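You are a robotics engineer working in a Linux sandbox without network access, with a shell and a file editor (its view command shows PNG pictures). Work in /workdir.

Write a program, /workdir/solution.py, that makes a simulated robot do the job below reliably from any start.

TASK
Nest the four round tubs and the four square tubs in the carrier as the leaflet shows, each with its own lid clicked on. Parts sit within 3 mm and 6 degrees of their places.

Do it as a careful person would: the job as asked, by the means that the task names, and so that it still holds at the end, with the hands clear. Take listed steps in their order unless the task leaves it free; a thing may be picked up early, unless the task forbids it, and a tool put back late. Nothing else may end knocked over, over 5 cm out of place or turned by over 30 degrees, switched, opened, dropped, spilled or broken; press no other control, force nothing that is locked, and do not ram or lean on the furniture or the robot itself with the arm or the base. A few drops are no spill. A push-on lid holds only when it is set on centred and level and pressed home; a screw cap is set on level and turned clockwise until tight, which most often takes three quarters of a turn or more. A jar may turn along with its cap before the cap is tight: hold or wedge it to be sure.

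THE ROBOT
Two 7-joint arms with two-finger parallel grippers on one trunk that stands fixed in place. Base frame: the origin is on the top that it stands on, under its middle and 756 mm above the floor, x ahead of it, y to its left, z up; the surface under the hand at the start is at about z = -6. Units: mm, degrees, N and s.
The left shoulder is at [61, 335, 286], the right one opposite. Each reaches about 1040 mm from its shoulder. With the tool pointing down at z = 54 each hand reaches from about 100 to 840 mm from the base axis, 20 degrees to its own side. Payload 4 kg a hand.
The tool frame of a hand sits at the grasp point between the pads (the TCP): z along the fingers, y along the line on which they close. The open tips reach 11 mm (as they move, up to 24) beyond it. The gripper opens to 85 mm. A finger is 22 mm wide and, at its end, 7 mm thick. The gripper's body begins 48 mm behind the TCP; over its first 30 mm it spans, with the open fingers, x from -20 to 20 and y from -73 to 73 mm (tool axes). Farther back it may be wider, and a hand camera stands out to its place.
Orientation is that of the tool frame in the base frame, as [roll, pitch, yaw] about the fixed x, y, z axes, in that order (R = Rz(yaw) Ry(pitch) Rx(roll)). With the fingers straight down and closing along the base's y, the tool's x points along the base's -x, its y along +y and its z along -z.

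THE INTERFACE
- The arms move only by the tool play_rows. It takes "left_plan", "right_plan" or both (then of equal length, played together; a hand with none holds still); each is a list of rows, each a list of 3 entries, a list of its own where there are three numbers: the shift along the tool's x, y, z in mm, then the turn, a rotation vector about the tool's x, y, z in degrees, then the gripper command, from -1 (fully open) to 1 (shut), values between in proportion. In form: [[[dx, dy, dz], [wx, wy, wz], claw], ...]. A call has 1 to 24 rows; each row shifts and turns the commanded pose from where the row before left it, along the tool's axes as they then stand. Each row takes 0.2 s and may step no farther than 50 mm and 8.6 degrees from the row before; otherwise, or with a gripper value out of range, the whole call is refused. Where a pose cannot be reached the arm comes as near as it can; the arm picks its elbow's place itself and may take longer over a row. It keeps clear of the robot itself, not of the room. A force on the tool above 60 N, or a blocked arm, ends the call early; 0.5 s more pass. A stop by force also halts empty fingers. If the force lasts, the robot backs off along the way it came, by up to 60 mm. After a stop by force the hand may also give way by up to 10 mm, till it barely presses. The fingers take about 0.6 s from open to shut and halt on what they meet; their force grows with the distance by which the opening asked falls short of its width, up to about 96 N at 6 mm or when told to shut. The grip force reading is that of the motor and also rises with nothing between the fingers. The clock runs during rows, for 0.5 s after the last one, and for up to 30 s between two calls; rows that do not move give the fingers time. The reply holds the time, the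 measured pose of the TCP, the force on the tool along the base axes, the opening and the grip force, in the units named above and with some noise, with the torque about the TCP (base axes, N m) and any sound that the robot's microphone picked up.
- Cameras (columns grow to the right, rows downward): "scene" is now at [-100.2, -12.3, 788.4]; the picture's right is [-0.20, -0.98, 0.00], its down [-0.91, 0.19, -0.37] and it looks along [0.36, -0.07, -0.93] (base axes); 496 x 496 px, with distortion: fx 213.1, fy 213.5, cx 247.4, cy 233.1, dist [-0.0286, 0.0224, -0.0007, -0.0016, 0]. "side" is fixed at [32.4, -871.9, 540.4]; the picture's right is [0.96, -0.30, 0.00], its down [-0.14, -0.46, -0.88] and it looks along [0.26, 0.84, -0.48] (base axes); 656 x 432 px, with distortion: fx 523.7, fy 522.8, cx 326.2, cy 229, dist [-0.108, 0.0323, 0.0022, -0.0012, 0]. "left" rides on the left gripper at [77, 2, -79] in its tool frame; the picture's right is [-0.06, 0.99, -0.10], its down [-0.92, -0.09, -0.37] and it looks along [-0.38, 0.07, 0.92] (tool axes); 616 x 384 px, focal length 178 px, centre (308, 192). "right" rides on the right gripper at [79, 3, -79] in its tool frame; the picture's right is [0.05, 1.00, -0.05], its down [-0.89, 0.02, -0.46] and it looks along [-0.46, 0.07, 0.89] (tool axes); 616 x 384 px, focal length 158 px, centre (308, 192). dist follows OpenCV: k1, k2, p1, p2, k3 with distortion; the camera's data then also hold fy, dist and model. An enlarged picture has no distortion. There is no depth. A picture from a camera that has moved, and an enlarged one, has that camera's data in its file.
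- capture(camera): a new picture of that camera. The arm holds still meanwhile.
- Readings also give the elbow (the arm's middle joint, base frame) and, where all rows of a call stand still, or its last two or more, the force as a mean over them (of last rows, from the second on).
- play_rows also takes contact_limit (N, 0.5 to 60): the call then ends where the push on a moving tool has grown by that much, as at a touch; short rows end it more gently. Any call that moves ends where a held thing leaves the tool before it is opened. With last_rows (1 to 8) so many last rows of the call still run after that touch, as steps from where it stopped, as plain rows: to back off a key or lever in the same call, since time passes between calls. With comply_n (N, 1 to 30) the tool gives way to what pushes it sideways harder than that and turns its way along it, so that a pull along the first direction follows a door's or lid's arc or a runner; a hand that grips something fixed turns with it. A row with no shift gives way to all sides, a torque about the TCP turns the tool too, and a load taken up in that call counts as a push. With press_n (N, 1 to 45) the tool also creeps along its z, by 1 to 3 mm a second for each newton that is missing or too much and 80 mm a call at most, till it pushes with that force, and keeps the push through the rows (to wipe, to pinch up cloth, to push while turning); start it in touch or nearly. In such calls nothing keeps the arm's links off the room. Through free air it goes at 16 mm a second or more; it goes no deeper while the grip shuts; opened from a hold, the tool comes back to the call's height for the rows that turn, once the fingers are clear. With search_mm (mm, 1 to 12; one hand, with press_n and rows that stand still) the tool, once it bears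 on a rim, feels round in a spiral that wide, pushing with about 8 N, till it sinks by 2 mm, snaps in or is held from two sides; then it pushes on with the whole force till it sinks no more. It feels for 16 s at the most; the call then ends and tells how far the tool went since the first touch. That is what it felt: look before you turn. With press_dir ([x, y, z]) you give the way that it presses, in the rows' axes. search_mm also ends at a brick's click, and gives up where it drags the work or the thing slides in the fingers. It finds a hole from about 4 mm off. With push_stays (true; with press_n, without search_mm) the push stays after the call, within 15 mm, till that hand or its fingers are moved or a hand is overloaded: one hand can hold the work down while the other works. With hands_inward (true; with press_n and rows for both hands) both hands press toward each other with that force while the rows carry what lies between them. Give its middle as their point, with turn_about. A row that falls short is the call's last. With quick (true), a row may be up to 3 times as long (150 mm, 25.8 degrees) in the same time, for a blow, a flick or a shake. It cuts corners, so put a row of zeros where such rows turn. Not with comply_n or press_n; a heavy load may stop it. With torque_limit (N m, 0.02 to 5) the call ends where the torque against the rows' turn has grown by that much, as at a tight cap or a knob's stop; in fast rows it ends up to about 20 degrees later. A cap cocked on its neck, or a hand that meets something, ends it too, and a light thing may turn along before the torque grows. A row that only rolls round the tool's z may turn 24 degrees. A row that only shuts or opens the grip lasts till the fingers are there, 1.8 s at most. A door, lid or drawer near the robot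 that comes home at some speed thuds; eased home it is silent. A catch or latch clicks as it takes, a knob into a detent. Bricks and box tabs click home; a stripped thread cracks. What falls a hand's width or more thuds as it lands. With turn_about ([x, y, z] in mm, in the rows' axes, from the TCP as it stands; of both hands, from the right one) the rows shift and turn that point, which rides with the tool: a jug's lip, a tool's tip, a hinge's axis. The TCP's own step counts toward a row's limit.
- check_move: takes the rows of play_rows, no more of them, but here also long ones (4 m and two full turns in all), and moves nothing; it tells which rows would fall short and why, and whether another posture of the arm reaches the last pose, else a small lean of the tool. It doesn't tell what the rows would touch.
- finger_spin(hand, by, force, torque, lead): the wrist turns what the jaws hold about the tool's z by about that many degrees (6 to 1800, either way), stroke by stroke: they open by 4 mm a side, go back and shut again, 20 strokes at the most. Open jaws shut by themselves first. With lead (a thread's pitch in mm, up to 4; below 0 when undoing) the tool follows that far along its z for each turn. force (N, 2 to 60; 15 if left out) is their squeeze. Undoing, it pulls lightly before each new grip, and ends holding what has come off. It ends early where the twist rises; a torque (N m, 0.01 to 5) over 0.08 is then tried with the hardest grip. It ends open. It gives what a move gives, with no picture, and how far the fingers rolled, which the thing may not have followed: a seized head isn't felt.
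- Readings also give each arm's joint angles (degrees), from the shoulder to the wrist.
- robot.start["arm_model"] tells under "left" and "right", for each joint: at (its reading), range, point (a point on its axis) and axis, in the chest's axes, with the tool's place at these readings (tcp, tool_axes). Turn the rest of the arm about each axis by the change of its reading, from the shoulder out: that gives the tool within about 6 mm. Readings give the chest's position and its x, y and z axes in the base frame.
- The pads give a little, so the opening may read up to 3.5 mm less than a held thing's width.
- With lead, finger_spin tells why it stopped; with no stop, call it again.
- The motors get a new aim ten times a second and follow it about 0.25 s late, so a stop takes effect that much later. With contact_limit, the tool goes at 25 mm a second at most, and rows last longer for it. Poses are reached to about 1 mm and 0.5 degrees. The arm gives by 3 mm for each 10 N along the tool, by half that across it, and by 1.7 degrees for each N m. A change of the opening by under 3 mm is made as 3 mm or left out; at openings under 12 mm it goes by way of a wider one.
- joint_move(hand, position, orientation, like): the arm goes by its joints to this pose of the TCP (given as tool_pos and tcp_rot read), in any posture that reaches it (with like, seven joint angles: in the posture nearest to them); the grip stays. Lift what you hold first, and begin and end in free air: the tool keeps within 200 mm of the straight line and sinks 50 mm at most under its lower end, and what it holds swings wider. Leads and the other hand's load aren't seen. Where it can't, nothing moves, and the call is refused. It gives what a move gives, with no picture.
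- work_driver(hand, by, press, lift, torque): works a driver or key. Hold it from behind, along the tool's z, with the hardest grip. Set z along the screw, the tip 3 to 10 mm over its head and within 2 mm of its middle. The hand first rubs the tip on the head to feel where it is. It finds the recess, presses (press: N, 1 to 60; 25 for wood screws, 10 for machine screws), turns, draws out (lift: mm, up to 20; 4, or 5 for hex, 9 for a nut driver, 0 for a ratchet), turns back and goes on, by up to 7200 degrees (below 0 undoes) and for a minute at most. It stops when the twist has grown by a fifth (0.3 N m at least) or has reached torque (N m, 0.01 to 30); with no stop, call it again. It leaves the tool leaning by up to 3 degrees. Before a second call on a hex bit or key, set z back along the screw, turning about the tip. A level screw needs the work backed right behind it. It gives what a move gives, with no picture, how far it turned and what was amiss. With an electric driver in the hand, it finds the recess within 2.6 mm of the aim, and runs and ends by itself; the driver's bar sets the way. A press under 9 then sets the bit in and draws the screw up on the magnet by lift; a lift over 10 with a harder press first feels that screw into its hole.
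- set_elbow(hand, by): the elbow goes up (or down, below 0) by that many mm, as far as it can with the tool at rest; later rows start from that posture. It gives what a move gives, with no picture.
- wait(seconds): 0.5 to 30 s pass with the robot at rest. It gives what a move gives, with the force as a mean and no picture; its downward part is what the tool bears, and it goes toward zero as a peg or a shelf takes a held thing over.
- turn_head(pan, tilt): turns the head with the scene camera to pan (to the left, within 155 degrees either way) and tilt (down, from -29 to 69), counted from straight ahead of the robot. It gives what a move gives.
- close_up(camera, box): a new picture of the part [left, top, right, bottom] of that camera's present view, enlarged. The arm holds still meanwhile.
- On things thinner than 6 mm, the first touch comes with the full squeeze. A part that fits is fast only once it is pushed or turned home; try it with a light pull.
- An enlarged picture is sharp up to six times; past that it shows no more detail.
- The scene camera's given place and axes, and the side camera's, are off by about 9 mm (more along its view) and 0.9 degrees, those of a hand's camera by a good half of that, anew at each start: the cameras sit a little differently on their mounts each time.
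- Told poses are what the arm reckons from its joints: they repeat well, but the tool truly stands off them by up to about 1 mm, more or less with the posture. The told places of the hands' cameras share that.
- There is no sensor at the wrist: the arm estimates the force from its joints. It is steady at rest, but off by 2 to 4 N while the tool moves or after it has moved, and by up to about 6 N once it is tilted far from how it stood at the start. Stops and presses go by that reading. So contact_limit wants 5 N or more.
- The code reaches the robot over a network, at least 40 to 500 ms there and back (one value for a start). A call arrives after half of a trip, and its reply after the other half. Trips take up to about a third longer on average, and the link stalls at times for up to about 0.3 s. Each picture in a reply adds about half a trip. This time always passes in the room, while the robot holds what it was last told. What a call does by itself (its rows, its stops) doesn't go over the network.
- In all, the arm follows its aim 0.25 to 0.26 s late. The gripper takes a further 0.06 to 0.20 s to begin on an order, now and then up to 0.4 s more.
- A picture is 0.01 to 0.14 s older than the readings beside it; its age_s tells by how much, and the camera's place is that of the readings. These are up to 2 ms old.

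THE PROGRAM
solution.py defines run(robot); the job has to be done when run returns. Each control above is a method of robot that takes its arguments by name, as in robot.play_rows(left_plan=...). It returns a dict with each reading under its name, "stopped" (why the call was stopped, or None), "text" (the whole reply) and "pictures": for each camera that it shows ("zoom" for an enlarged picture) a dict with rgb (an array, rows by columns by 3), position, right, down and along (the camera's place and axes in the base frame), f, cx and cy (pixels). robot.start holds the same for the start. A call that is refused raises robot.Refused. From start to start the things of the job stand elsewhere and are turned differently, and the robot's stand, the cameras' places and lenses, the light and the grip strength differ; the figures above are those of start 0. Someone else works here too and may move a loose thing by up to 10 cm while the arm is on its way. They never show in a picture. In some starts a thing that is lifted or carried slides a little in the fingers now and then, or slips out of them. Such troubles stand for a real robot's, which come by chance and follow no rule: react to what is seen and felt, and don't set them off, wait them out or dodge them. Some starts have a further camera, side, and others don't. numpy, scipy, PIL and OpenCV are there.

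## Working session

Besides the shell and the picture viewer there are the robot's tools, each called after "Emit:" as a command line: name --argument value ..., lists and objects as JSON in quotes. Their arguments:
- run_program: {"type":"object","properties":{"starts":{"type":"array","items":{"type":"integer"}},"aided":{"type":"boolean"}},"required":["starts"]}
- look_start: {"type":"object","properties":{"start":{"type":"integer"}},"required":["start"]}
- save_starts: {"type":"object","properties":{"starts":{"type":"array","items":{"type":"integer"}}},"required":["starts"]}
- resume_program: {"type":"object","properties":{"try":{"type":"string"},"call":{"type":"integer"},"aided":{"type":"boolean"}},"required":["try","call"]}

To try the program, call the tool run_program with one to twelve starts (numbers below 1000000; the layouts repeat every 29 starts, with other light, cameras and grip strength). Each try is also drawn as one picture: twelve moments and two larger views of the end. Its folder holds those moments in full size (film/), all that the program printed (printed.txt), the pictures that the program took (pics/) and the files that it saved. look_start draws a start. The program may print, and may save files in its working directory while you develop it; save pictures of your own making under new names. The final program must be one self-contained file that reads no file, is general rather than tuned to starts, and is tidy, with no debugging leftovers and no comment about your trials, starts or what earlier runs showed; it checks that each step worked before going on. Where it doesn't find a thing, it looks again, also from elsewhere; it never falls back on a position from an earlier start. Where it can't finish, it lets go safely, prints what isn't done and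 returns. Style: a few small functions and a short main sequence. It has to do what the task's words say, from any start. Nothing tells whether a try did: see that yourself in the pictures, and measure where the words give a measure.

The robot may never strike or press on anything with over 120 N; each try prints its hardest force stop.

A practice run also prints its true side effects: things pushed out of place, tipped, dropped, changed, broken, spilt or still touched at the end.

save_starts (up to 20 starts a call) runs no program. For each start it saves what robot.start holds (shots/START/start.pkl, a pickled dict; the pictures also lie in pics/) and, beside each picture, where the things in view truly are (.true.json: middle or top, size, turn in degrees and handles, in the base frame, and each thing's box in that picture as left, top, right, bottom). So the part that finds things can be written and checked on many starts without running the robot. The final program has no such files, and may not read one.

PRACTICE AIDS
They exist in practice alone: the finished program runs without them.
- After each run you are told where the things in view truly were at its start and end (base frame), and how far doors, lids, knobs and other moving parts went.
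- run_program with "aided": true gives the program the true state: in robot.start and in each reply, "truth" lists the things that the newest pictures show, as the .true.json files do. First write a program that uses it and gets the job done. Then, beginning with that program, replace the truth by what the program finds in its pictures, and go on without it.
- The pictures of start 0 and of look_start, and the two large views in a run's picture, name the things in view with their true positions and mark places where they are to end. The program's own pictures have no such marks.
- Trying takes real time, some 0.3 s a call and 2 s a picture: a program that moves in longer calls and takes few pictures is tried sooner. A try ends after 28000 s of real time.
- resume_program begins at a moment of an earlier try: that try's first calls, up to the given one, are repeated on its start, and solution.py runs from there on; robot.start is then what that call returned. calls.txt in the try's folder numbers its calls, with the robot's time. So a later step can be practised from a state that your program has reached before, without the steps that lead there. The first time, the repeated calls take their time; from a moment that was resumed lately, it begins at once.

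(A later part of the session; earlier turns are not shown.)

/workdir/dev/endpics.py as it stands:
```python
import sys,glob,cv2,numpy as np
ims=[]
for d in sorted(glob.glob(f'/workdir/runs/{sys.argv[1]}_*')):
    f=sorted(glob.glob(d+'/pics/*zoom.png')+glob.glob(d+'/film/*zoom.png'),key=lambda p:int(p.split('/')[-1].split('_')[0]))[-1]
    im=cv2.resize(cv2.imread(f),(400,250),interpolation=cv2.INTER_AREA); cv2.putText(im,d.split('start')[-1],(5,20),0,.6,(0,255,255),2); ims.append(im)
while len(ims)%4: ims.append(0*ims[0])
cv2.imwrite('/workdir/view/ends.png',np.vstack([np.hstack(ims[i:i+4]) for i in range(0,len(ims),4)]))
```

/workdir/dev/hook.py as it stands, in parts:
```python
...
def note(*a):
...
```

```bash
cd /workdir && sed -n 1200,1570p solution.py
```

```text
        """Finds the carrier again, and with it all that is nested."""
        before = self.carrier.pose
        laden = Laden(self.carrier, {part.square: part for part in self.nested if part.level == LARGE})
        for height in (270, 330, 200):
            view = self.look_down(self.carrier.top, height, 210)
            if view:
                pose, support = find(view, laden, search(view, laden, before, 130, 3.0, 70)[0], 8, swing=4)
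                if support > 0.22:
                    self.carrier.pose = pose
                    for part in self.nested:
                        part.pose = pose @ inverse(before) @ part.pose
                    return
        raise Failure("the carrier is lost")

    def spot(self, views, part, guess, radius):
        """The best fit of a loose part near a guess. A tub stands on a tray or on the table."""
        if isinstance(part, Lid):
            pose, support = find_fallen(views, part, guess, radius)
            return pose, (support - 0.08) * (-25 < pose[2, 3] - self.table < 130)
        return best_of(find_loose(view, part, at_height(guess, ground), radius)
                       for view in views for ground in (self.tray, self.table))

    def inspect(self, part, guess):
        """Looks from three sides at what may be the part, and toward its face if it is aslant. Gives the best fit."""
        arm, top = self.viewpoint(guess[:3, 3], 180)[0], apply(guess, (part.height - 12) * UP)
        views = arm and self.views_around(arm, top, part.radius + 40, INSPECTION_STANCES, 90 * guess[:3, 2])
        return self.spot(views, part, guess, 30) if views else (None, 0.0)

    def seek(self, part):
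        """Finds a loose part again."""
        inspected = []
        for view, station in self.overviews(part.top):
            finds = [self.spot([view], part, shift(*station + [x, y, 10]), 100)
                     for x in (-95, 95) for y in (-95, 95)]
            for guess, support in sorted(finds, key=lambda found: -found[1]):
                if support > GLIMPSED and all(apart(guess, other) > 15 for other in inspected):
                    inspected.append(guess)
                    pose, support = self.inspect(part, guess)
                    if support > (GLIMPSED if isinstance(part, Lid) else SEEN):
                        part.pose = pose
                        return
        raise Failure(f"the {part.name} is lost")


# ---------------------------------------------------------------- handling things

ATTEMPTS = 6
LEEWAYS = (0.7, 0.7, 0.8, 0.9, 1.1, 1.4, 1.8)  # how far a part may stay off its place, from try to try
FILLED_LEEWAYS = (0.9, 1.2, 1.5, 1.8, 2.1)
HAIR = 0.8
MEETING = (430.0, 0.0, 330.0)  # where one hand passes a lid to the other


class Job(Lookout):
    def deepest(self, part, tool, opening):
        """The lowest TCP height at which the fingers' links clear the large tub's rim."""
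        outer = self.walls_around(tool, part)
        if not outer:
            return -np.inf
        return outer.top[2] + tip_beyond(opening) - np.interp(outer.room(LINK_WIDE) - opening / 2, *LINK_PROFILE)

    def loosen(self, arm, part):
        """Frees the fingers from a part. Opened wide about the tiny lid's knob, they would hold the small tub."""
        outer = self.walls_around(part.pose)
        if outer and type(part) is Lid and part.level == TINY:
            arm.jaws(0.45 * KNOB * part.scale + 0.55 * self.tubs[2 * SMALL + outer.square].touching)
        else:
            arm.jaws(part.loose)

    def grasp(self, arm, part, heading, lean=0.0):
        """From above the part, takes hold of it."""
        grip = part.grip(part.pose, heading, lean)
        above = shift(*part.pose[:3, 2] * (part.bite_at(lean) + 5)) @ grip
        arm.lower_freely(above)
        arm.settle(above, within=0.6)
        grip = at_height(grip, max(grip[2, 3], self.deepest(part, grip, max(arm.opening, part.holding))))
        arm.lower_freely(grip)
        arm.settle(grip, within=0.7)
        arm.jaws(part.holding)
        if not part.is_held_at(arm.width):
            self.loosen(arm, part)
            raise NoHold("the fingers find no hold")
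        arm.load, arm.held = part, inverse(arm.pose) @ part.pose
        arm.held[1, 3] = (inverse(grip) @ part.pose)[1, 3] + arm.squint

    def let_go(self, arm):
        part, arm.load = arm.load, None
        self.loosen(arm, part)
        arm.line(shift(*20 * part.pose[:3, 2]) @ arm.pose, step=10.0)
        part.pose = levelled(part.pose)

    def pick_up(self, arm, part, heading, lean):
        def above(height):
            return shift(0, 0, height) @ part.grip(part.pose, yaw_of(part.pose) + turn_in_hand, lean)

        turn_in_hand = heading - yaw_of(part.pose)
        self.loosen(arm, part)
        self.go(arm, above(HOVER))
        self.see_loose(arm, part)
        for _ in range(3):
            arm.lower_freely(above(28))
            if self.see_loose(arm, part) < 2:
                break
        self.grasp(arm, part, yaw_of(part.pose) + turn_in_hand, lean)
        arm.lift(15)
        arm.rise(self.cruise(part))
        self.see_held(arm)

    @staticmethod
    def goal_for(arm, pose):
        """Where the tool is when its load is at a pose."""
        return arm.load.turned_like(pose, arm.pose @ arm.held) @ inverse(arm.held)

    def set_down(self, arm, goal):
        """Lowers the load as deep as the hand fits, and lines it up a hair above its goal."""
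        goal = at_height(goal, max(goal[2, 3] + HAIR, self.deepest(arm.load, goal, arm.opening)))
        arm.lower_freely(at_height(arm.pose, goal[2, 3] + 4))
        arm.lower(goal, step=2.0)
        arm.settle(at_height(goal, max(goal[2, 3], arm.pose[2, 3])))

    def set_on_rim(self, arm, goal):
        """Lowers the held lid over its tub's rim. Where it catches, it is tried a little to each side."""
        arm.lower_freely(at_height(arm.pose, goal[2, 3] + 10))
        for side in [np.zeros(3), *1.1 * outline(1, 1, 1, 5)[1]]:
            arm.settle(shift(*side + 9 * UP) @ goal)
            arm.lower(shift(*side + 2 * UP) @ goal, step=3.0)
            if arm.clicked or arm.pose[2, 3] < goal[2, 3] + 3.8:
                return
            arm.lift(4)
        raise Trouble("it does not go over the rim")

    def click_on(self, arm, place):
        """Sets the held lid on its tub and presses it home. The fingers may slide down the knob in that."""
        lid, arm.clicked = arm.load, False
        try:
            self.set_on_rim(arm, self.goal_for(arm, place))
            arm.press_until_click(lowest=lid.grip(place, 0)[2, 3] - 8)
        finally:
            if arm.clicked:
                self.nested.append(lid)
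        if not arm.clicked:
            raise Trouble("it does not click")

    def line_up(self, arm):
        """Lifts a held part that stands in its nest by a hair, and brings it to its place."""
        goal = at_height(self.goal_for(arm, self.place_of(arm.load)), arm.pose[2, 3] + HAIR)
        arm.lift(HAIR + 0.7)
        arm.settle(goal)

    def put_aside(self, arm, spot, heading, lean):
        self.go(arm, shift(0, 0, HOVER) @ arm.load.grip(spot, heading, lean))
        self.see_held(arm)
        goal = self.goal_for(arm, spot)
        arm.lower_freely(shift(0, 0, 4) @ goal)
        arm.lower(shift(0, 0, -4 if isinstance(arm.load, Lid) else -0.5) @ goal, step=2.0)
        self.let_go(arm)

    def peer(self, arm, part, heading, lean=0.0):
        """Brings the camera above the part's nest and measures it."""
        self.go(arm, self.over_nest(arm, self.place_of(part), heading, lean, arm.load)[0])
        self.see_nest(arm, part)

    def put_in(self, arm, heading, lean):
        """Brings the load down the middle of the tub around its place, then onto its place."""
        part = arm.load
        self.peer(arm, part, heading, lean)
        self.see_held(arm)
        place, outer = self.place_of(part), self.tubs[part.square]
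        mouth = self.carrier.top[2] if part is outer else outer.top[2]
        shaft = place if part.level == LARGE else self.in_view(part)[part.level - 1].pose
        shaft = part.turned_like(shaft, part.grip(shaft, heading, lean) @ arm.held)
        self.go(arm, at_height(shaft, mouth + 15) @ inverse(arm.held))
        self.check_nest(arm, part)
        self.see_held(arm)
        arm.settle(self.goal_for(arm, at_height(shaft, mouth + 4)), within=0.7)
        if isinstance(part, Lid):
            self.click_on(arm, place)
            self.line_up(arm)
        else:
            self.set_down(arm, self.goal_for(arm, place))
            self.nested.append(part)
        self.let_go(arm)

    def astray(self, part):
        """How far a nested part is off its place. Three degrees count as a millimetre."""
        error = inverse(part.turned_like(self.place_of(part), part.pose)) @ part.pose
        return max(np.linalg.norm(error[:2, 3]), abs(yaw_of(error)) / 3)

    def shift_over(self, arm, part, lean):
        heading = self.best_heading(arm, part, part.pose, lean, in_nest=True)[1]
        self.loosen(arm, part)
        self.go(arm, shift(0, 0, 105 - part.rise - part.height) @ part.grip(part.pose, heading, lean))
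        self.grasp(arm, part, heading, lean)
        self.line_up(arm)
        self.let_go(arm)

    def nudge(self, arm, tub):
        """Pushes a nested tub from inside with the finger tips, which straddle the knob of a lid within it."""
        def tool(pose, heading):
            return tool_pose(apply(pose, tub.height * tub.scale * UP), heading, beyond=tip_beyond(opening) - 4)

        place, opening = self.place_of(tub), 0 if tub.level == TINY else KNOB * tub.scale + 7
        way = (place - tub.pose)[:3, 3]
        heading = min(tub.headings(tub.pose), key=lambda heading: (
            self.awkwardness(arm, tool(place, heading), place) == np.inf, -abs(tool(place, heading)[:3, 0] @ way)))
        start = tool(tub.pose, heading)
        ahead, slack = start[:3, 0] @ way, tub.room(opening + 2 * PAD_THICK) - PAD_WIDE / 2
        arm.jaws(opening)
        self.go(arm, shift(0, 0, 70) @ start)
        arm.settle(shift(0, 0, 62) @ start)
        arm.lower(start)
        down = arm.pose
        arm.line(down @ shift(ahead + np.sign(ahead) * slack, 0, 0), step=2.0)
        arm.line(down)

    def holdable(self, part):
        """The hand does not get deep enough to hold a nested tiny tub, nor a tub with a lid in it."""
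        lidded = any(isinstance(other, Lid) and other.square == part.square for other in self.nested)
        return isinstance(part, Lid) or not (part.level == TINY or lidded)

    def centre(self, part):
        """Looks at the nest with the part in it, and corrects what sits off, from the outside in.

        A tub is given more leeway once it has others in it, because these creep a little whenever it is moved.
        """
        arm, lean, heading = self.stance(part)
        self.peer(arm, part, heading, lean)
        around = self.in_view(part)[1:-1]
        for leeway in FILLED_LEEWAYS if isinstance(part, Lid) and part.level != TINY else LEEWAYS:
            worst = next((tub for tub in around if self.holdable(tub) and self.astray(tub) > leeway + 0.5), part)
            if self.astray(worst) <= leeway + (0 if self.holdable(worst) else 0.5):
                break
            if self.holdable(worst):
                self.shift_over(arm, worst, lean)
                meant, sideways = worst.pose, arm.pose[:3, 1]
                self.peer(arm, part, heading, lean)
                arm.squint += np.clip((worst.pose - meant)[:3, 3] @ sideways, -1, 1) / 2
            else:
                self.nudge(arm, worst)
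                self.peer(arm, part, heading, lean)
        if self.astray(part) > 2.5:
            raise Trouble("it stays off its place")
        if around and isinstance(part, Lid):
            around[-1].core = ((part.pose - around[-1].pose)[:2, 3] + part.tub.core) / 2

    def carry(self, part):
        """Carries a part to its nest or, where one arm can't do that, to a spot on the way."""
        move = self.plan(part)
        if move is None:
            raise Failure(f"no hand gets the {part.name} to its place")
        self.make_room(move.arm, [part.pose, self.place_of(part) if move.spot is None else move.spot])
        self.limber_up(move.arm)
        self.pick_up(move.arm, part, move.take_heading, move.lean)
        if move.spot is None:
            self.put_in(move.arm, move.put_heading, move.lean)
        else:
            self.put_aside(move.arm, move.spot, move.put_heading, move.lean)

    def turn_over(self, lid):
        """Takes a lid that stands on its knob, and passes it to the other hand, which sets it down the right way up."""
        overturned = Overturned(lid, self.walls_around(lid.pose))
        options = [(*self.best_heading(arm, overturned, overturned.pose, lean), arm, lean)
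                   for arm, lean in itertools.product(self.arms, LEANS)]
        cost, heading, giver, lean = min(options, key=lambda option: option[0] + abs(option[3]))
        if cost == np.inf:
            raise Trouble("no hand gets hold of it")
        taker = self.other(giver)
        meeting = shift(*MEETING) @ turn(x=-90 * np.sign(giver.shoulder[1])) @ turn(y=lean / 2)
        self.rest_arms(giver, taker)
        self.pick_up(giver, overturned, heading, lean)
        self.rest_arms(giver, taker)
        giver.travel(overturned.grip(meeting, yaw_of(meeting), lean), self.cruise())
        lid.pose = meeting @ shift(0, 0, lid.height * lid.scale) @ turn(x=180)
        taker.jaws(lid.loose)
        taker.travel(lid.grip(lid.pose, yaw_of(meeting)) @ shift(0, 0, -HOVER), self.cruise())
        self.grasp(taker, lid, yaw_of(meeting))
        self.let_go(giver)
        self.rest_arms(giver, taker)
        self.empty_hand(taker)

    def empty_hand(self, arm):
        """Lets go of a nested part, and puts any other back on a tray."""
        if arm.load in self.nested:
            self.let_go(arm)
        elif arm.load:
            arm.rise(self.cruise(arm.load))
            self.see_held(arm)
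            lean = np.degrees(np.arcsin(arm.held[0, 2]))
            options = [(*self.best_heading(arm, arm.load, spot, lean), spot) for spot in self.free_spots(arm.load)]
            cost, heading, spot = min(options, key=lambda option: option[0] + apart(option[2], arm.pose) / 100,
                                      default=(np.inf, None, None))
            if cost == np.inf:
                raise Failure(f"there is no room to set the {arm.load.name} down")
            self.put_aside(arm, spot, heading, lean)

    def is_in_nest(self, part):
        """Looks whether a part sits in its nest."""
        arm, lean, heading = self.stance(part)
        place = self.place_of(part)
        self.go(arm, self.over_nest(arm, place, heading, lean, None)[0])
        pose = self.find_nested(arm.look(apply(place, part.height * UP), 75), part, place)
        if pose is not None:
            part.pose = pose
        return pose is not None

    def take_stock(self, part):
        """After a mishap, empties the hands and finds the carrier and the part. A lid counts only if it has clicked."""
        for arm in self.arms:
            persist(part.name, lambda: self.empty_hand(arm))
        if part not in self.nested:
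            part.pose = at_height(levelled(part.pose), self.table)
        self.seek_carrier()
        near = apart(part.pose, self.place_of(part)) < 25
        counts = near and (isinstance(part, Tub) or part in self.nested) and self.is_in_nest(part)
        self.nested = [other for other in self.nested if other is not part] + ([part] if counts else [])
        if not counts:
            self.seek(part)
        if isinstance(part, Lid) and part.level != LARGE and apart(part.pose, part.tub.pose) > 70:
            self.centre(part.tub)

    def fit(self, part):
        while part not in self.nested:
            try:
                self.carry(part)
            except NoHold:
                self.turn_over(part)
        self.centre(part)
        self.done.append(part)

    def next_part(self):
        """The leaflet's steps take a round and a square part each; of the two, the easier one goes first."""
        first = len(self.done) // 2 * 2
        pair = [part for part in self.parts[first:first + 2] if part not in self.done]
        return min(pair, key=lambda part: getattr(self.plan(part), "cost", np.inf))

    def clear_hands(self):
        """Sets down whatever is still held, and lifts both hands away."""
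        for arm in self.arms:
            with suppress(Trouble, Failure):
                self.empty_hand(arm)
            with suppress(Trouble):
                if arm.load and arm.feel_down(arm.within_reach(at_height(arm.pose, self.table))):
                    self.let_go(arm)
                arm.rise(self.table + 260)


def persist(name, step, recover=lambda: None):
    """Does a step; after a mishap it recovers and begins the step anew."""
    for attempt in range(ATTEMPTS):
        try:
            if attempt:
                recover()
            return step()
        except Trouble as trouble:
            print(f"{name}: {trouble}")
    raise Failure(f"{name}: too many mishaps")


def run(robot):
    job = Job(robot)
    try:
        for arm in job.arms:
            arm.jaws(0)
        persist("calibration", job.calibrate_cameras)
        persist("survey", job.survey)
        while len(job.done) < len(job.parts):
            part = job.next_part()
            persist(part.name, lambda: job.fit(part), lambda: job.take_stock(part))
    except (Failure, robot.Refused) as failure:
        print(f"Stopped, {failure}. Not done:", ", ".join(part.name for part in job.parts if part not in job.done))
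    job.clear_hands()
```

```bash
cd /workdir && grep -c "note(" solution.py; grep -n "open(\|truth\|imwrite\|pickle" solution.py; wc -l solution.py; md5sum solution.py; cp solution.py final_032.py.bak
```

```text
0
1570 solution.py
c7ac6cb190bb7c5d9486e4c78e047ef7  solution.py
```

Emit:
run_program --starts '[136,137,138,139,140,141,142,143,144,145,146,147]'

```text
start 136: the program ran to its end; ended at 1505 s after 1002 calls; force stops 0; side effects: none; picture: runs/032_start136/film.png
truly, at the start (base frame, mm): tub carrier middle [255.0, 332.0, 8.0], turned -179.0 degrees; tiny round tub middle [200.0, 736.0, 32.0], turned -111.0 degrees; small round tub middle [96.0, 530.0, 42.0], turned 44.0 degrees; medium round tub middle [232.0, 532.0, 52.0], turned -40.0 degrees; large round tub middle [334.0, 553.0, 62.0], turned 17.0 degrees; tiny square tub middle [262.0, -140.0, 32.0], turned -92.0 degrees; small square tub middle [197.0, 30.0, 42.0], turned 178.0 degrees; medium square tub middle [312.0, 48.0, 52.0], turned 93.0 degrees; large square tub middle [417.0, 71.0, 62.0], turned -180.0 degrees; tiny round lid middle [117.0, 704.0, 30.0], turned -68.0 degrees; small round lid middle [99.0, 619.0, 30.0], turned -38.0 degrees; medium round lid middle [319.0, -55.0, 30.0], turned -121.0 degrees; large round lid middle [424.0, -34.0, 30.0], turned 37.0 degrees; tiny square lid middle [373.0, -117.0, 30.0], turned 162.0 degrees; small square lid middle [223.0, -48.0, 30.0], turned -160.0 degrees; medium square lid middle [189.0, 657.0, 30.0], turned -119.0 degrees
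truly, at the end (base frame, mm): tub carrier middle [256.0, 333.0, 8.0], turned -180.0 degrees; tiny round tub middle [316.0, 333.0, 24.0], turned -66.0 degrees; small round tub middle [315.0, 333.0, 31.0], turned -60.0 degrees; medium round tub middle [315.0, 334.0, 38.0], turned -54.0 degrees; large round tub middle [314.0, 333.0, 44.0], turned -72.0 degrees; tiny square tub middle [197.0, 334.0, 24.0], turned -89.0 degrees; small square tub middle [197.0, 333.0, 31.0], turned 91.0 degrees; medium square tub middle [197.0, 332.0, 38.0], turned 1.0 degrees; large square tub middle [197.0, 333.0, 44.0], turned 91.0 degrees; tiny round lid middle [316.0, 333.0, 41.0], turned -99.0 degrees; small round lid middle [315.0, 333.0, 58.0], turned -81.0 degrees; medium round lid middle [315.0, 334.0, 75.0], turned -105.0 degrees; large round lid middle [314.0, 333.0, 92.0], turned 67.0 degrees; tiny square lid middle [197.0, 334.0, 41.0], turned 90.0 degrees; small square lid middle [197.0, 333.0, 58.0], turned -179.0 degrees; medium square lid middle [197.0, 332.0, 75.0], turned 1.0 degrees

start 137: the program ran to its end; ended at 1580 s after 1101 calls; force stops 0; side effects: none; picture: runs/032_start137/film.png
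truly, at the start (base frame, mm): tub carrier middle [214.0, -195.0, 12.0], turned -8.0 degrees; tiny round tub middle [321.0, -555.0, 33.0], turned -90.0 degrees; small round tub middle [256.0, 93.0, 43.0], turned -34.0 degrees; medium round tub middle [340.0, 41.0, 53.0], turned 134.0 degrees; large round tub middle [427.0, 75.0, 63.0], turned 62.0 degrees; tiny square tub middle [387.0, 273.0, 33.0], turned 170.0 degrees; small square tub middle [210.0, -352.0, 43.0], turned 86.0 degrees; medium square tub middle [299.0, -379.0, 53.0], turned 79.0 degrees; large square tub middle [396.0, -375.0, 63.0], turned 86.0 degrees; tiny round lid middle [287.0, 264.0, 31.0], turned 76.0 degrees; small round lid middle [194.0, -438.0, 31.0], turned 102.0 degrees; medium round lid middle [352.0, 187.0, 31.0], turned -26.0 degrees; large round lid middle [390.0, -479.0, 31.0], turned 18.0 degrees; tiny square lid middle [205.0, -547.0, 31.0], turned -14.0 degrees; small square lid middle [269.0, 171.0, 31.0], turned -92.0 degrees; medium square lid middle [288.0, -479.0, 31.0], turned 84.0 degrees
truly, at the end (base frame, mm): tub carrier middle [214.0, -195.0, 12.0], turned -8.0 degrees; tiny round tub middle [155.0, -186.0, 27.0], turned -83.0 degrees; small round tub middle [154.0, -186.0, 34.0], turned -11.0 degrees; medium round tub middle [155.0, -187.0, 41.0], turned 157.0 degrees; large round tub middle [155.0, -186.0, 47.0], turned 39.0 degrees; tiny square tub middle [272.0, -204.0, 27.0], turned 171.0 degrees; small square tub middle [271.0, -204.0, 34.0], turned 81.0 degrees; medium square tub middle [270.0, -203.0, 41.0], turned 81.0 degrees; large square tub middle [271.0, -203.0, 47.0], turned 171.0 degrees; tiny round lid middle [155.0, -186.0, 44.0], turned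 174.0 degrees; small round lid middle [154.0, -186.0, 61.0], turned -129.0 degrees; medium round lid middle [155.0, -187.0, 77.0], turned -64.0 degrees; large round lid middle [155.0, -186.0, 94.0], turned 24.0 degrees; tiny square lid middle [272.0, -204.0, 44.0], turned -9.0 degrees; small square lid middle [271.0, -204.0, 61.0], turned 171.0 degrees; medium square lid middle [270.0, -203.0, 77.0], turned 171.0 degrees

start 138: the program ran to its end; ended at 1191 s after 841 calls; force stops 0; side effects: none; picture: runs/032_start138/film.png
truly, at the start (base frame, mm): tub carrier middle [338.0, 202.0, 10.0], turned 32.0 degrees; tiny round tub middle [376.0, 658.0, 32.0], turned -15.0 degrees; small round tub middle [260.0, 427.0, 42.0], turned -151.0 degrees; medium round tub middle [263.0, -14.0, 51.0], turned 1.0 degrees; large round tub middle [450.0, 410.0, 60.0], turned 40.0 degrees; tiny square tub middle [259.0, -239.0, 32.0], turned 151.0 degrees; small square tub middle [154.0, -43.0, 42.0], turned 58.0 degrees; medium square tub middle [356.0, 449.0, 51.0], turned -30.0 degrees; large square tub middle [365.0, -56.0, 60.0], turned -38.0 degrees; tiny round lid middle [251.0, 648.0, 30.0], turned -90.0 degrees; small round lid middle [180.0, -119.0, 30.0], turned 68.0 degrees; medium round lid middle [355.0, 546.0, 30.0], turned 174.0 degrees; large round lid middle [385.0, -164.0, 30.0], turned 37.0 degrees; tiny square lid middle [154.0, -199.0, 30.0], turned 107.0 degrees; small square lid middle [275.0, 519.0, 30.0], turned -83.0 degrees; medium square lid middle [269.0, -134.0, 30.0], turned 22.0 degrees
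truly, at the end (base frame, mm): tub carrier middle [338.0, 202.0, 10.0], turned 32.0 degrees; tiny round tub middle [291.0, 172.0, 24.0], turned -106.0 degrees; small round tub middle [291.0, 172.0, 30.0], turned -165.0 degrees; medium round tub middle [292.0, 173.0, 37.0], turned -13.0 degrees; large round tub middle [291.0, 173.0, 43.0], turned -3.0 degrees; tiny square tub middle [383.0, 231.0, 24.0], turned -147.0 degrees; small square tub middle [383.0, 232.0, 30.0], turned 122.0 degrees; medium square tub middle [383.0, 231.0, 37.0], turned -58.0 degrees; large square tub middle [383.0, 230.0, 43.0], turned -58.0 degrees; tiny round lid middle [291.0, 172.0, 40.0], turned -58.0 degrees; small round lid middle [291.0, 172.0, 55.0], turned 84.0 degrees; medium round lid middle [292.0, 173.0, 71.0], turned 116.0 degrees; large round lid middle [291.0, 173.0, 86.0], turned 70.0 degrees; tiny square lid middle [383.0, 231.0, 40.0], turned 123.0 degrees; small square lid middle [383.0, 231.0, 55.0], turned -58.0 degrees; medium square lid middle [383.0, 231.0, 71.0], turned 32.0 degrees
medium square tub: it is not where it was

start 139: the program ran to its end; ended at 1220 s after 937 calls; force stops 0; side effects: none; picture: runs/032_start139/film.png
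truly, at the start (base frame, mm): tub carrier middle [260.0, 27.0, 6.0], turned -85.0 degrees; tiny round tub middle [325.0, 433.0, 27.0], turned 2.0 degrees; small round tub middle [205.0, 217.0, 37.0], turned 141.0 degrees; medium round tub middle [314.0, 216.0, 46.0], turned 164.0 degrees; large round tub middle [399.0, 266.0, 55.0], turned -91.0 degrees; tiny square tub middle [265.0, -379.0, 27.0], turned -168.0 degrees; small square tub middle [248.0, -180.0, 37.0], turned -176.0 degrees; medium square tub middle [333.0, -189.0, 46.0], turned 86.0 degrees; large square tub middle [444.0, -185.0, 55.0], turned 82.0 degrees; tiny round lid middle [323.0, -402.0, 25.0], turned 70.0 degrees; small round lid middle [209.0, 306.0, 25.0], turned 156.0 degrees; medium round lid middle [318.0, -320.0, 25.0], turned -53.0 degrees; large round lid middle [396.0, 366.0, 25.0], turned 71.0 degrees; tiny square lid middle [189.0, 407.0, 25.0], turned -173.0 degrees; small square lid middle [230.0, -294.0, 25.0], turned 174.0 degrees; medium square lid middle [293.0, 350.0, 25.0], turned -78.0 degrees
truly, at the end (base frame, mm): tub carrier middle [260.0, 27.0, 6.0], turned -85.0 degrees; tiny round tub middle [256.0, 83.0, 21.0], turned 145.0 degrees; small round tub middle [256.0, 83.0, 27.0], turned 149.0 degrees; medium round tub middle [256.0, 83.0, 34.0], turned 172.0 degrees; large round tub middle [256.0, 83.0, 40.0], turned -85.0 degrees; tiny square tub middle [265.0, -28.0, 21.0], turned -173.0 degrees; small square tub middle [264.0, -29.0, 27.0], turned -173.0 degrees; medium square tub middle [266.0, -29.0, 34.0], turned 96.0 degrees; large square tub middle [265.0, -30.0, 40.0], turned 95.0 degrees; tiny round lid middle [256.0, 83.0, 37.0], turned 107.0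 degrees; small round lid middle [256.0, 83.0, 53.0], turned -166.0 degrees; medium round lid middle [256.0, 83.0, 69.0], turned 15.0 degrees; large round lid middle [256.0, 83.0, 85.0], turned 48.0 degrees; tiny square lid middle [265.0, -28.0, 37.0], turned -173.0 degrees; small square lid middle [264.0, -29.0, 53.0], turned -173.0 degrees; medium square lid middle [266.0, -29.0, 69.0], turned -174.0 degrees

start 140: the program ran to its end; ended at 1350 s after 964 calls; force stops 0; side effects: none; picture: runs/032_start140/film.png
truly, at the start (base frame, mm): tub carrier middle [331.0, 71.0, 6.0], turned -159.0 degrees; tiny round tub middle [217.0, 251.0, 27.0], turned 161.0 degrees; small round tub middle [164.0, -421.0, 37.0], turned -14.0 degrees; medium round tub middle [275.0, -388.0, 47.0], turned 136.0 degrees; large round tub middle [411.0, 422.0, 57.0], turned -136.0 degrees; tiny square tub middle [274.0, -181.0, 27.0], turned -124.0 degrees; small square tub middle [186.0, 435.0, 37.0], turned -162.0 degrees; medium square tub middle [286.0, 449.0, 47.0], turned -166.0 degrees; large square tub middle [377.0, -384.0, 57.0], turned -170.0 degrees; tiny round lid middle [325.0, 234.0, 24.0], turned -30.0 degrees; small round lid middle [202.0, 324.0, 24.0], turned -137.0 degrees; medium round lid middle [281.0, -296.0, 24.0], turned 19.0 degrees; large round lid middle [404.0, -259.0, 24.0], turned -86.0 degrees; tiny square lid middle [197.0, -220.0, 24.0], turned 26.0 degrees; small square lid middle [174.0, -306.0, 24.0], turned -33.0 degrees; medium square lid middle [298.0, 328.0, 24.0], turned 76.0 degrees
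truly, at the end (base frame, mm): tub carrier middle [331.0, 71.0, 6.0], turned -159.0 degrees; tiny round tub middle [386.0, 92.0, 21.0], turned 108.0 degrees; small round tub middle [386.0, 92.0, 28.0], turned -99.0 degrees; medium round tub middle [386.0, 91.0, 35.0], turned -143.0 degrees; large round tub middle [388.0, 92.0, 42.0], turned 168.0 degrees; tiny square tub middle [276.0, 50.0, 21.0], turned 112.0 degrees; small square tub middle [277.0, 50.0, 28.0], turned -158.0 degrees; medium square tub middle [277.0, 49.0, 35.0], turned 111.0 degrees; large square tub middle [276.0, 49.0, 42.0], turned -158.0 degrees; tiny round lid middle [386.0, 92.0, 38.0], turned -54.0 degrees; small round lid middle [386.0, 92.0, 55.0], turned -116.0 degrees; medium round lid middle [386.0, 91.0, 72.0], turned 55.0 degrees; large round lid middle [388.0, 92.0, 89.0], turned -51.0 degrees; tiny square lid middle [276.0, 50.0, 38.0], turned 112.0 degrees; small square lid middle [277.0, 50.0, 55.0], turned -68.0 degrees; medium square lid middle [277.0, 49.0, 72.0], turned 21.0 degrees
medium round lid: it is not where it was

start 141: the program ran to its end; ended at 1161 s after 770 calls; force stops 0; side effects: none; picture: runs/032_start141/film.png
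truly, at the start (base frame, mm): tub carrier middle [263.0, -60.0, 3.0], turned 2.0 degrees; tiny round tub middle [218.0, -411.0, 24.0], turned 175.0 degrees; small round tub middle [233.0, -241.0, 33.0], turned -61.0 degrees; medium round tub middle [320.0, 131.0, 43.0], turned -166.0 degrees; large round tub middle [416.0, 151.0, 52.0], turned -59.0 degrees; tiny square tub middle [236.0, 330.0, 24.0], turned -167.0 degrees; small square tub middle [212.0, 153.0, 33.0], turned 3.0 degrees; medium square tub middle [337.0, -254.0, 43.0], turned -101.0 degrees; large square tub middle [445.0, -243.0, 52.0], turned 145.0 degrees; tiny round lid middle [318.0, 343.0, 22.0], turned -96.0 degrees; small round lid middle [247.0, -335.0, 22.0], turned -175.0 degrees; medium round lid middle [328.0, -342.0, 22.0], turned -131.0 degrees; large round lid middle [432.0, -361.0, 22.0], turned 116.0 degrees; tiny square lid middle [321.0, -434.0, 22.0], turned 145.0 degrees; small square lid middle [206.0, 242.0, 22.0], turned -2.0 degrees; medium square lid middle [311.0, 224.0, 22.0], turned -154.0 degrees
truly, at the end (base frame, mm): tub carrier middle [263.0, -60.0, 3.0], turned 2.0 degrees; tiny round tub middle [209.0, -63.0, 17.0], turned 107.0 degrees; small round tub middle [209.0, -63.0, 24.0], turned -148.0 degrees; medium round tub middle [209.0, -62.0, 30.0], turned 151.0 degrees; large round tub middle [209.0, -63.0, 36.0], turned -72.0 degrees; tiny square tub middle [315.0, -59.0, 17.0], turned -178.0 degrees; small square tub middle [316.0, -59.0, 24.0], turned -88.0 degrees; medium square tub middle [316.0, -59.0, 30.0], turned -88.0 degrees; large square tub middle [316.0, -58.0, 36.0], turned 91.0 degrees; tiny round lid middle [209.0, -63.0, 33.0],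 turned -92.0 degrees; small round lid middle [209.0, -63.0, 48.0], turned 101.0 degrees; medium round lid middle [209.0, -62.0, 64.0], turned -71.0 degrees; large round lid middle [209.0, -63.0, 79.0], turned 147.0 degrees; tiny square lid middle [315.0, -59.0, 33.0], turned 92.0 degrees; small square lid middle [316.0, -59.0, 48.0], turned -88.0 degrees; medium square lid middle [316.0, -59.0, 64.0], turned -178.0 degrees

start 142: the program ran to its end; ended at 1186 s after 904 calls; force stops 0; side effects: none; picture: runs/032_start142/film.png
truly, at the start (base frame, mm): tub carrier middle [358.0, -86.0, 6.0], turned 178.0 degrees; tiny round tub middle [299.0, -262.0, 29.0], turned -127.0 degrees; small round tub middle [210.0, -450.0, 38.0], turned 122.0 degrees; medium round tub middle [294.0, -457.0, 47.0], turned -71.0 degrees; large round tub middle [507.0, 246.0, 57.0], turned 96.0 degrees; tiny square tub middle [255.0, 108.0, 29.0], turned -107.0 degrees; small square tub middle [262.0, 293.0, 38.0], turned 93.0 degrees; medium square tub middle [370.0, 296.0, 47.0], turned -110.0 degrees; large square tub middle [391.0, -483.0, 57.0], turned 81.0 degrees; tiny round lid middle [215.0, -289.0, 27.0], turned 15.0 degrees; small round lid middle [265.0, 217.0, 27.0], turned -120.0 degrees; medium round lid middle [284.0, -367.0, 27.0], turned 5.0 degrees; large round lid middle [463.0, 128.0, 27.0], turned 106.0 degrees; tiny square lid middle [378.0, 93.0, 27.0], turned 156.0 degrees; small square lid middle [177.0, -362.0, 27.0], turned 178.0 degrees; medium square lid middle [361.0, 182.0, 27.0], turned 7.0 degrees
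truly, at the end (base frame, mm): tub carrier middle [358.0, -86.0, 6.0], turned 178.0 degrees; tiny round tub middle [413.0, -88.0, 20.0], turned -123.0 degrees; small round tub middle [413.0, -89.0, 26.0], turned 179.0 degrees; medium round tub middle [412.0, -89.0, 33.0], turned -15.0 degrees; large round tub middle [412.0, -89.0, 39.0], turned 63.0 degrees; tiny square tub middle [303.0, -85.0, 20.0], turned 88.0 degrees; small square tub middle [303.0, -85.0, 26.0], turned 88.0 degrees; medium square tub middle [303.0, -85.0, 33.0], turned 178.0 degrees; large square tub middle [303.0, -85.0, 39.0], turned 178.0 degrees; tiny round lid middle [413.0, -88.0, 36.0], turned 27.0 degrees; small round lid middle [413.0, -89.0, 52.0], turned -167.0 degrees; medium round lid middle [412.0, -89.0, 67.0], turned 61.0 degrees; large round lid middle [412.0, -89.0, 83.0], turned 89.0 degrees; tiny square lid middle [303.0, -85.0, 36.0], turned 88.0 degrees; small square lid middle [303.0, -85.0, 52.0], turned 88.0 degrees; medium square lid middle [303.0, -85.0, 67.0], turned -92.0 degrees

start 143: the program ran to its end; ended at 1077 s after 852 calls; force stops 0; side effects: none; picture: runs/032_start143/film.png
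truly, at the start (base frame, mm): tub carrier middle [292.0, 66.0, 6.0], turned 156.0 degrees; tiny round tub middle [201.0, -71.0, 30.0], turned -142.0 degrees; small round tub middle [137.0, -240.0, 39.0], turned -54.0 degrees; medium round tub middle [242.0, -254.0, 48.0], turned -56.0 degrees; large round tub middle [329.0, -272.0, 57.0], turned 44.0 degrees; tiny square tub middle [291.0, 258.0, 30.0], turned 116.0 degrees; small square tub middle [311.0, 437.0, 39.0], turned -122.0 degrees; medium square tub middle [392.0, 410.0, 48.0], turned -174.0 degrees; large square tub middle [502.0, 371.0, 57.0], turned 90.0 degrees; tiny round lid middle [376.0, 233.0, 27.0], turned -179.0 degrees; small round lid middle [176.0, -155.0, 27.0], turned -76.0 degrees; medium round lid middle [386.0, 308.0, 27.0], turned -98.0 degrees; large round lid middle [369.0, -149.0, 27.0], turned 168.0 degrees; tiny square lid middle [291.0, -72.0, 27.0], turned -32.0 degrees; small square lid middle [283.0, 365.0, 27.0], turned 44.0 degrees; medium square lid middle [256.0, -145.0, 27.0], turned 1.0 degrees
truly, at the end (base frame, mm): tub carrier middle [292.0, 66.0, 6.0], turned 156.0 degrees; tiny round tub middle [342.0, 43.0, 21.0], turned -105.0 degrees; small round tub middle [343.0, 43.0, 27.0], turned -109.0 degrees; medium round tub middle [344.0, 43.0, 33.0], turned -21.0 degrees; large round tub middle [343.0, 43.0, 40.0], turned 80.0 degrees; tiny square tub middle [241.0, 90.0, 21.0], turned -114.0 degrees; small square tub middle [242.0, 89.0, 27.0], turned -113.0 degrees; medium square tub middle [242.0, 88.0, 33.0], turned 156.0 degrees; large square tub middle [242.0, 88.0, 40.0], turned 66.0 degrees; tiny round lid middle [342.0, 43.0, 37.0], turned 156.0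 degrees; small round lid middle [343.0, 43.0, 52.0], turned -116.0 degrees; medium round lid middle [344.0, 43.0, 68.0], turned -138.0 degrees; large round lid middle [343.0, 43.0, 83.0], turned -171.0 degrees; tiny square lid middle [241.0, 90.0, 37.0], turned 66.0 degrees; small square lid middle [242.0, 89.0, 52.0], turned -24.0 degrees; medium square lid middle [242.0, 88.0, 68.0], turned 66.0 degrees

start 144: the program ran to its end; ended at 1786 s after 1235 calls; force stops 0; side effects: none; picture: runs/032_start144/film.png
truly, at the start (base frame, mm): tub carrier middle [301.0, 337.0, 8.0], turned 11.0 degrees; tiny round tub middle [223.0, 722.0, 29.0], turned 70.0 degrees; small round tub middle [146.0, 520.0, 38.0], turned 82.0 degrees; medium round tub middle [245.0, 520.0, 48.0], turned 161.0 degrees; large round tub middle [344.0, 529.0, 57.0], turned -69.0 degrees; tiny square tub middle [260.0, -148.0, 29.0], turned -153.0 degrees; small square tub middle [198.0, 32.0, 38.0], turned 165.0 degrees; medium square tub middle [282.0, 39.0, 48.0], turned -178.0 degrees; large square tub middle [386.0, 61.0, 57.0], turned -1.0 degrees; tiny round lid middle [141.0, 677.0, 26.0], turned 53.0 degrees; small round lid middle [219.0, -43.0, 26.0], turned 45.0 degrees; medium round lid middle [215.0, 640.0, 26.0], turned 85.0 degrees; large round lid middle [311.0, 673.0, 26.0], turned 47.0 degrees; tiny square lid middle [368.0, -137.0, 26.0], turned -171.0 degrees; small square lid middle [115.0, 606.0, 26.0], turned 20.0 degrees; medium square lid middle [310.0, -66.0, 26.0], turned 126.0 degrees
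truly, at the end (base frame, mm): tub carrier middle [302.0, 337.0, 8.0], turned 11.0 degrees; tiny round tub middle [247.0, 327.0, 23.0], turned 146.0 degrees; small round tub middle [247.0, 326.0, 29.0], turned 47.0 degrees; medium round tub middle [247.0, 326.0, 36.0], turned 66.0 degrees; large round tub middle [246.0, 327.0, 43.0], turned -118.0 degrees; tiny square tub middle [357.0, 347.0, 23.0], turned -169.0 degrees; small square tub middle [358.0, 346.0, 29.0], turned -78.0 degrees; medium square tub middle [358.0, 346.0, 36.0], turned -79.0 degrees; large square tub middle [357.0, 347.0, 43.0], turned 11.0 degrees; tiny round lid middle [247.0, 327.0, 39.0], turned 61.0 degrees; small round lid middle [247.0, 326.0, 55.0], turned 55.0 degrees; medium round lid middle [247.0, 326.0, 71.0], turned -29.0 degrees; large round lid middle [246.0, 327.0, 88.0], turned -94.0 degrees; tiny square lid middle [357.0, 347.0, 39.0], turned -169.0 degrees; small square lid middle [358.0, 346.0, 55.0], turned 11.0 degrees; medium square lid middle [358.0, 346.0, 71.0], turned -169.0 degrees
tiny round lid: it is not where it was

start 145: the program ran to its end; ended at 1273 s after 908 calls; force stops 0; side effects: none; picture: runs/032_start145/film.png
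truly, at the start (base frame, mm): tub carrier middle [335.0, -76.0, 6.0], turned -31.0 degrees; tiny round tub middle [425.0, -454.0, 28.0], turned -17.0 degrees; small round tub middle [431.0, -261.0, 38.0], turned -29.0 degrees; medium round tub middle [312.0, -266.0, 47.0], turned 97.0 degrees; large round tub middle [221.0, -281.0, 57.0], turned -105.0 degrees; tiny square tub middle [312.0, -441.0, 28.0], turned 135.0 degrees; small square tub middle [428.0, 115.0, 38.0], turned -44.0 degrees; medium square tub middle [340.0, 133.0, 47.0], turned -174.0 degrees; large square tub middle [235.0, 136.0, 57.0], turned 5.0 degrees; tiny round lid middle [324.0, 325.0, 26.0], turned 125.0 degrees; small round lid middle [432.0, -334.0, 26.0], turned -82.0 degrees; medium round lid middle [352.0, -370.0, 26.0], turned 75.0 degrees; large round lid middle [240.0, -389.0, 26.0], turned -7.0 degrees; tiny square lid middle [427.0, 289.0, 26.0], turned -88.0 degrees; small square lid middle [447.0, 212.0, 26.0], turned 165.0 degrees; medium square lid middle [340.0, 237.0, 26.0], turned -81.0 degrees
truly, at the end (base frame, mm): tub carrier middle [335.0, -75.0, 6.0], turned -31.0 degrees; tiny round tub middle [285.0, -44.0, 21.0], turned 69.0 degrees; small round tub middle [286.0, -44.0, 27.0], turned 89.0 degrees; medium round tub middle [286.0, -44.0, 34.0], turned 98.0 degrees; large round tub middle [286.0, -44.0, 41.0], turned -61.0 degrees; tiny square tub middle [385.0, -105.0, 21.0], turned 148.0 degrees; small square tub middle [385.0, -105.0, 27.0], turned -30.0 degrees; medium square tub middle [385.0, -106.0, 34.0], turned 149.0 degrees; large square tub middle [385.0, -105.0, 41.0], turned -31.0 degrees; tiny round lid middle [285.0, -44.0, 38.0], turned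 121.0 degrees; small round lid middle [286.0, -44.0, 54.0], turned -129.0 degrees; medium round lid middle [286.0, -44.0, 71.0], turned 134.0 degrees; large round lid middle [286.0, -44.0, 87.0], turned 8.0 degrees; tiny square lid middle [385.0, -105.0, 38.0], turned -32.0 degrees; small square lid middle [385.0, -105.0, 54.0], turned 149.0 degrees; medium square lid middle [385.0, -106.0, 71.0], turned -121.0 degrees
tiny square lid: it does not go over the rim

start 146: the program ran to its end; ended at 1424 s after 1108 calls; force stops 0; side effects: none; picture: runs/032_start146/film.png
truly, at the start (base frame, mm): tub carrier middle [325.0, 194.0, 6.0], turned 90.0 degrees; tiny round tub middle [362.0, -187.0, 28.0], turned -143.0 degrees; small round tub middle [395.0, 17.0, 38.0], turned -126.0 degrees; medium round tub middle [291.0, 8.0, 48.0], turned -68.0 degrees; large round tub middle [193.0, -10.0, 58.0], turned -52.0 degrees; tiny square tub middle [467.0, 665.0, 28.0], turned 154.0 degrees; small square tub middle [483.0, 477.0, 38.0], turned -123.0 degrees; medium square tub middle [376.0, 469.0, 48.0], turned -131.0 degrees; large square tub middle [269.0, 473.0, 58.0], turned -4.0 degrees; tiny round lid middle [375.0, 669.0, 25.0], turned 90.0 degrees; small round lid middle [474.0, 584.0, 25.0], turned 63.0 degrees; medium round lid middle [295.0, -100.0, 25.0], turned 104.0 degrees; large round lid middle [172.0, -119.0, 25.0], turned 61.0 degrees; tiny square lid middle [288.0, -213.0, 25.0], turned 34.0 degrees; small square lid middle [387.0, -112.0, 25.0], turned -171.0 degrees; medium square lid middle [377.0, 582.0, 25.0], turned 177.0 degrees
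truly, at the end (base frame, mm): tub carrier middle [325.0, 194.0, 6.0], turned 90.0 degrees; tiny round tub middle [325.0, 132.0, 21.0], turned -98.0 degrees; small round tub middle [327.0, 132.0, 28.0], turned -156.0 degrees; medium round tub middle [326.0, 133.0, 35.0], turned -67.0 degrees; large round tub middle [326.0, 133.0, 42.0], turned -66.0 degrees; tiny square tub middle [324.0, 252.0, 21.0], turned 90.0 degrees; small square tub middle [324.0, 254.0, 28.0], turned 90.0 degrees; medium square tub middle [325.0, 253.0, 35.0], turned -180.0 degrees; large square tub middle [325.0, 254.0, 42.0], turned 0.0 degrees; tiny round lid middle [325.0, 132.0, 39.0], turned 76.0 degrees; small round lid middle [327.0, 132.0, 56.0], turned -57.0 degrees; medium round lid middle [326.0, 133.0, 73.0], turned 119.0 degrees; large round lid middle [326.0, 133.0, 90.0], turned 106.0 degrees; tiny square lid middle [324.0, 252.0, 39.0], turned 90.0 degrees; small square lid middle [324.0, 254.0, 56.0], turned -90.0 degrees; medium square lid middle [325.0, 253.0, 73.0], turned -180.0 degrees
tiny square lid: it slipped out of the fingers
tiny square lid: the fingers find no hold

start 147: the program ran to its end; ended at 1362 s after 1040 calls; force stops 0; side effects: none; picture: runs/032_start147/film.png
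truly, at the start (base frame, mm): tub carrier middle [286.0, 257.0, 8.0], turned -19.0 degrees; tiny round tub middle [351.0, -165.0, 32.0], turned -31.0 degrees; small round tub middle [151.0, 465.0, 42.0], turned -36.0 degrees; medium round tub middle [227.0, 486.0, 51.0], turned -63.0 degrees; large round tub middle [355.0, 522.0, 61.0], turned 144.0 degrees; tiny square tub middle [222.0, 681.0, 32.0], turned 93.0 degrees; small square tub middle [199.0, 4.0, 42.0], turned 11.0 degrees; medium square tub middle [306.0, 16.0, 51.0], turned -123.0 degrees; large square tub middle [426.0, 42.0, 61.0], turned 105.0 degrees; tiny round lid middle [109.0, 653.0, 29.0], turned 172.0 degrees; small round lid middle [247.0, -72.0, 29.0], turned -34.0 degrees; medium round lid middle [333.0, -84.0, 29.0], turned 24.0 degrees; large round lid middle [313.0, 659.0, 29.0], turned 64.0 degrees; tiny square lid middle [268.0, -156.0, 29.0], turned 40.0 degrees; small square lid middle [129.0, 546.0, 29.0], turned 80.0 degrees; medium square lid middle [217.0, 575.0, 29.0], turned 3.0 degrees
truly, at the end (base frame, mm): tub carrier middle [286.0, 257.0, 8.0], turned -19.0 degrees; tiny round tub middle [229.0, 276.0, 23.0], turned 40.0 degrees; small round tub middle [230.0, 276.0, 30.0], turned -114.0 degrees; medium round tub middle [230.0, 277.0, 37.0], turned -96.0 degrees; large round tub middle [231.0, 277.0, 44.0], turned 142.0 degrees; tiny square tub middle [342.0, 238.0, 23.0], turned 71.0 degrees; small square tub middle [342.0, 238.0, 30.0], turned 72.0 degrees; medium square tub middle [342.0, 239.0, 37.0], turned -109.0 degrees; large square tub middle [342.0, 239.0, 44.0], turned 161.0 degrees; tiny round lid middle [229.0, 276.0, 41.0], turned 155.0 degrees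; small round lid middle [230.0, 276.0, 57.0], turned 22.0 degrees; medium round lid middle [230.0, 277.0, 74.0], turned 52.0 degrees; large round lid middle [231.0, 277.0, 91.0], turned 46.0 degrees; tiny square lid middle [342.0, 238.0, 41.0], turned -19.0 degrees; small square lid middle [342.0, 238.0, 57.0], turned -19.0 degrees; medium square lid middle [342.0, 239.0, 74.0], turned -109.0 degrees
```

```bash
cd /workdir && cat dev/meas.py; python3 dev/meas.py <<'E'
136 256 333 8 -180 92 316 333 315 333 315 334 314 333 197 334 197 333 197 332 197 333
137 214 -195 12 -8 94 155 -186 154 -186 155 -187 155 -186 272 -204 271 -204 270 -203 271 -203
138 338 202 10 32 86 291 172 291 172 292 173 291 173 383 231 383 232 383 231 383 230
139 260 27 6 -85 85 256 83 256 83 256 83 256 83 265 -28 264 -29 266 -29 265 -30
140 331 71 6 -159 89 386 92 386 92 386 91 388 92 276 50 277 50 277 49 276 49
141 263 -60 3 2 79 209 -63 209 -63 209 -62 209 -63 315 -59 316 -59 316 -59 316 -58
142 358 -86 6 178 83 413 -88 413 -89 412 -89 412 -89 303 -85 303 -85 303 -85 303 -85
143 292 66 6 156 83 342 43 343 43 344 43 343 43 241 90 242 89 242 88 242 88
144 302 337 8 11 88 247 327 247 326 247 326 246 327 357 347 358 346 358 346 357 347
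145 335 -75 6 -31 87 285 -44 286 -44 286 -44 286 -44 385 -105 385 -105 385 -106 385 -105
146 325 194 6 90 90 325 132 327 132 326 133 326 133 324 252 324 254 325 253 325 254
147 286 257 8 -19 91 229 276 230 276 230 277 231 277 342 238 342 238 342 239 342 239
E
python3 dev/endpics.py 032; ls runs/032_start146
```

```text
# stdin lines: start cx cy cz yaw  zLargeLid  then 8 tubs x y (round tiny..large, square tiny..large)
import sys,numpy as np
for l in sys.stdin:
    v=[float(x) for x in l.split()]
    if not v: continue
    s,cx,cy,cz,yaw,zl=v[:6]; sc=(zl-cz)/81.45; d=np.array([np.cos(np.radians(yaw)),np.sin(np.radians(yaw))]); P=np.array(v[6:]).reshape(8,2)-[cx,cy]
    e=P-np.outer([-1]*4+[1]*4,d)*58*sc
    print(int(s),'scale %.3f'%sc,np.round(np.hypot(*e.T),1),'max %.1f'%np.hypot(*e.T).max())
136 scale 1.031 [0.2 0.8 1.3 1.8 1.3 0.8 1.3 0.8] max 1.8
137 scale 1.007 [1.5 2.3 1.2 1.5 0.9 1.2 1.8 0.8] max 2.3
138 scale 0.933 [1.7 1.7 0.3 1.2 1.  1.6 1.  1.1] max 1.7
139 scale 0.970 [0.9 0.9 0.9 0.9 1.  0.9 1.1 1. ] max 1.1
140 scale 1.019 [0.3 0.3 1.2 1.8 0.3 1.2 1.4 0.8] max 1.8
141 scale 0.933 [1.1 1.1 0.1 1.1 2.3 1.4 1.4 1.1] max 2.3
142 scale 0.945 [0.2 1.1 1.3 1.3 0.9 0.9 0.9 0.9] max 1.3
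143 scale 0.945 [0.7 1.1 2.  1.1 1.9 0.7 0.3 0.3] max 2.0
144 scale 0.982 [1.3 0.9 0.9 0.9 1.3 1.9 1.9 1.3] max 1.9
145 scale 0.994 [1.4 1.4 1.4 1.4 0.6 0.6 1.4 0.6] max 1.4
146 scale 1.031 [2.2 3.  1.5 1.5 2.1 1.  0.8 0.2] max 3.0
147 scale 1.019 [1.1 0.3 0.8 1.2 0.3 0.3 1.2 1.2] max 1.2
calls.txt
film
film.png
pics
printed.txt
solution.py
```

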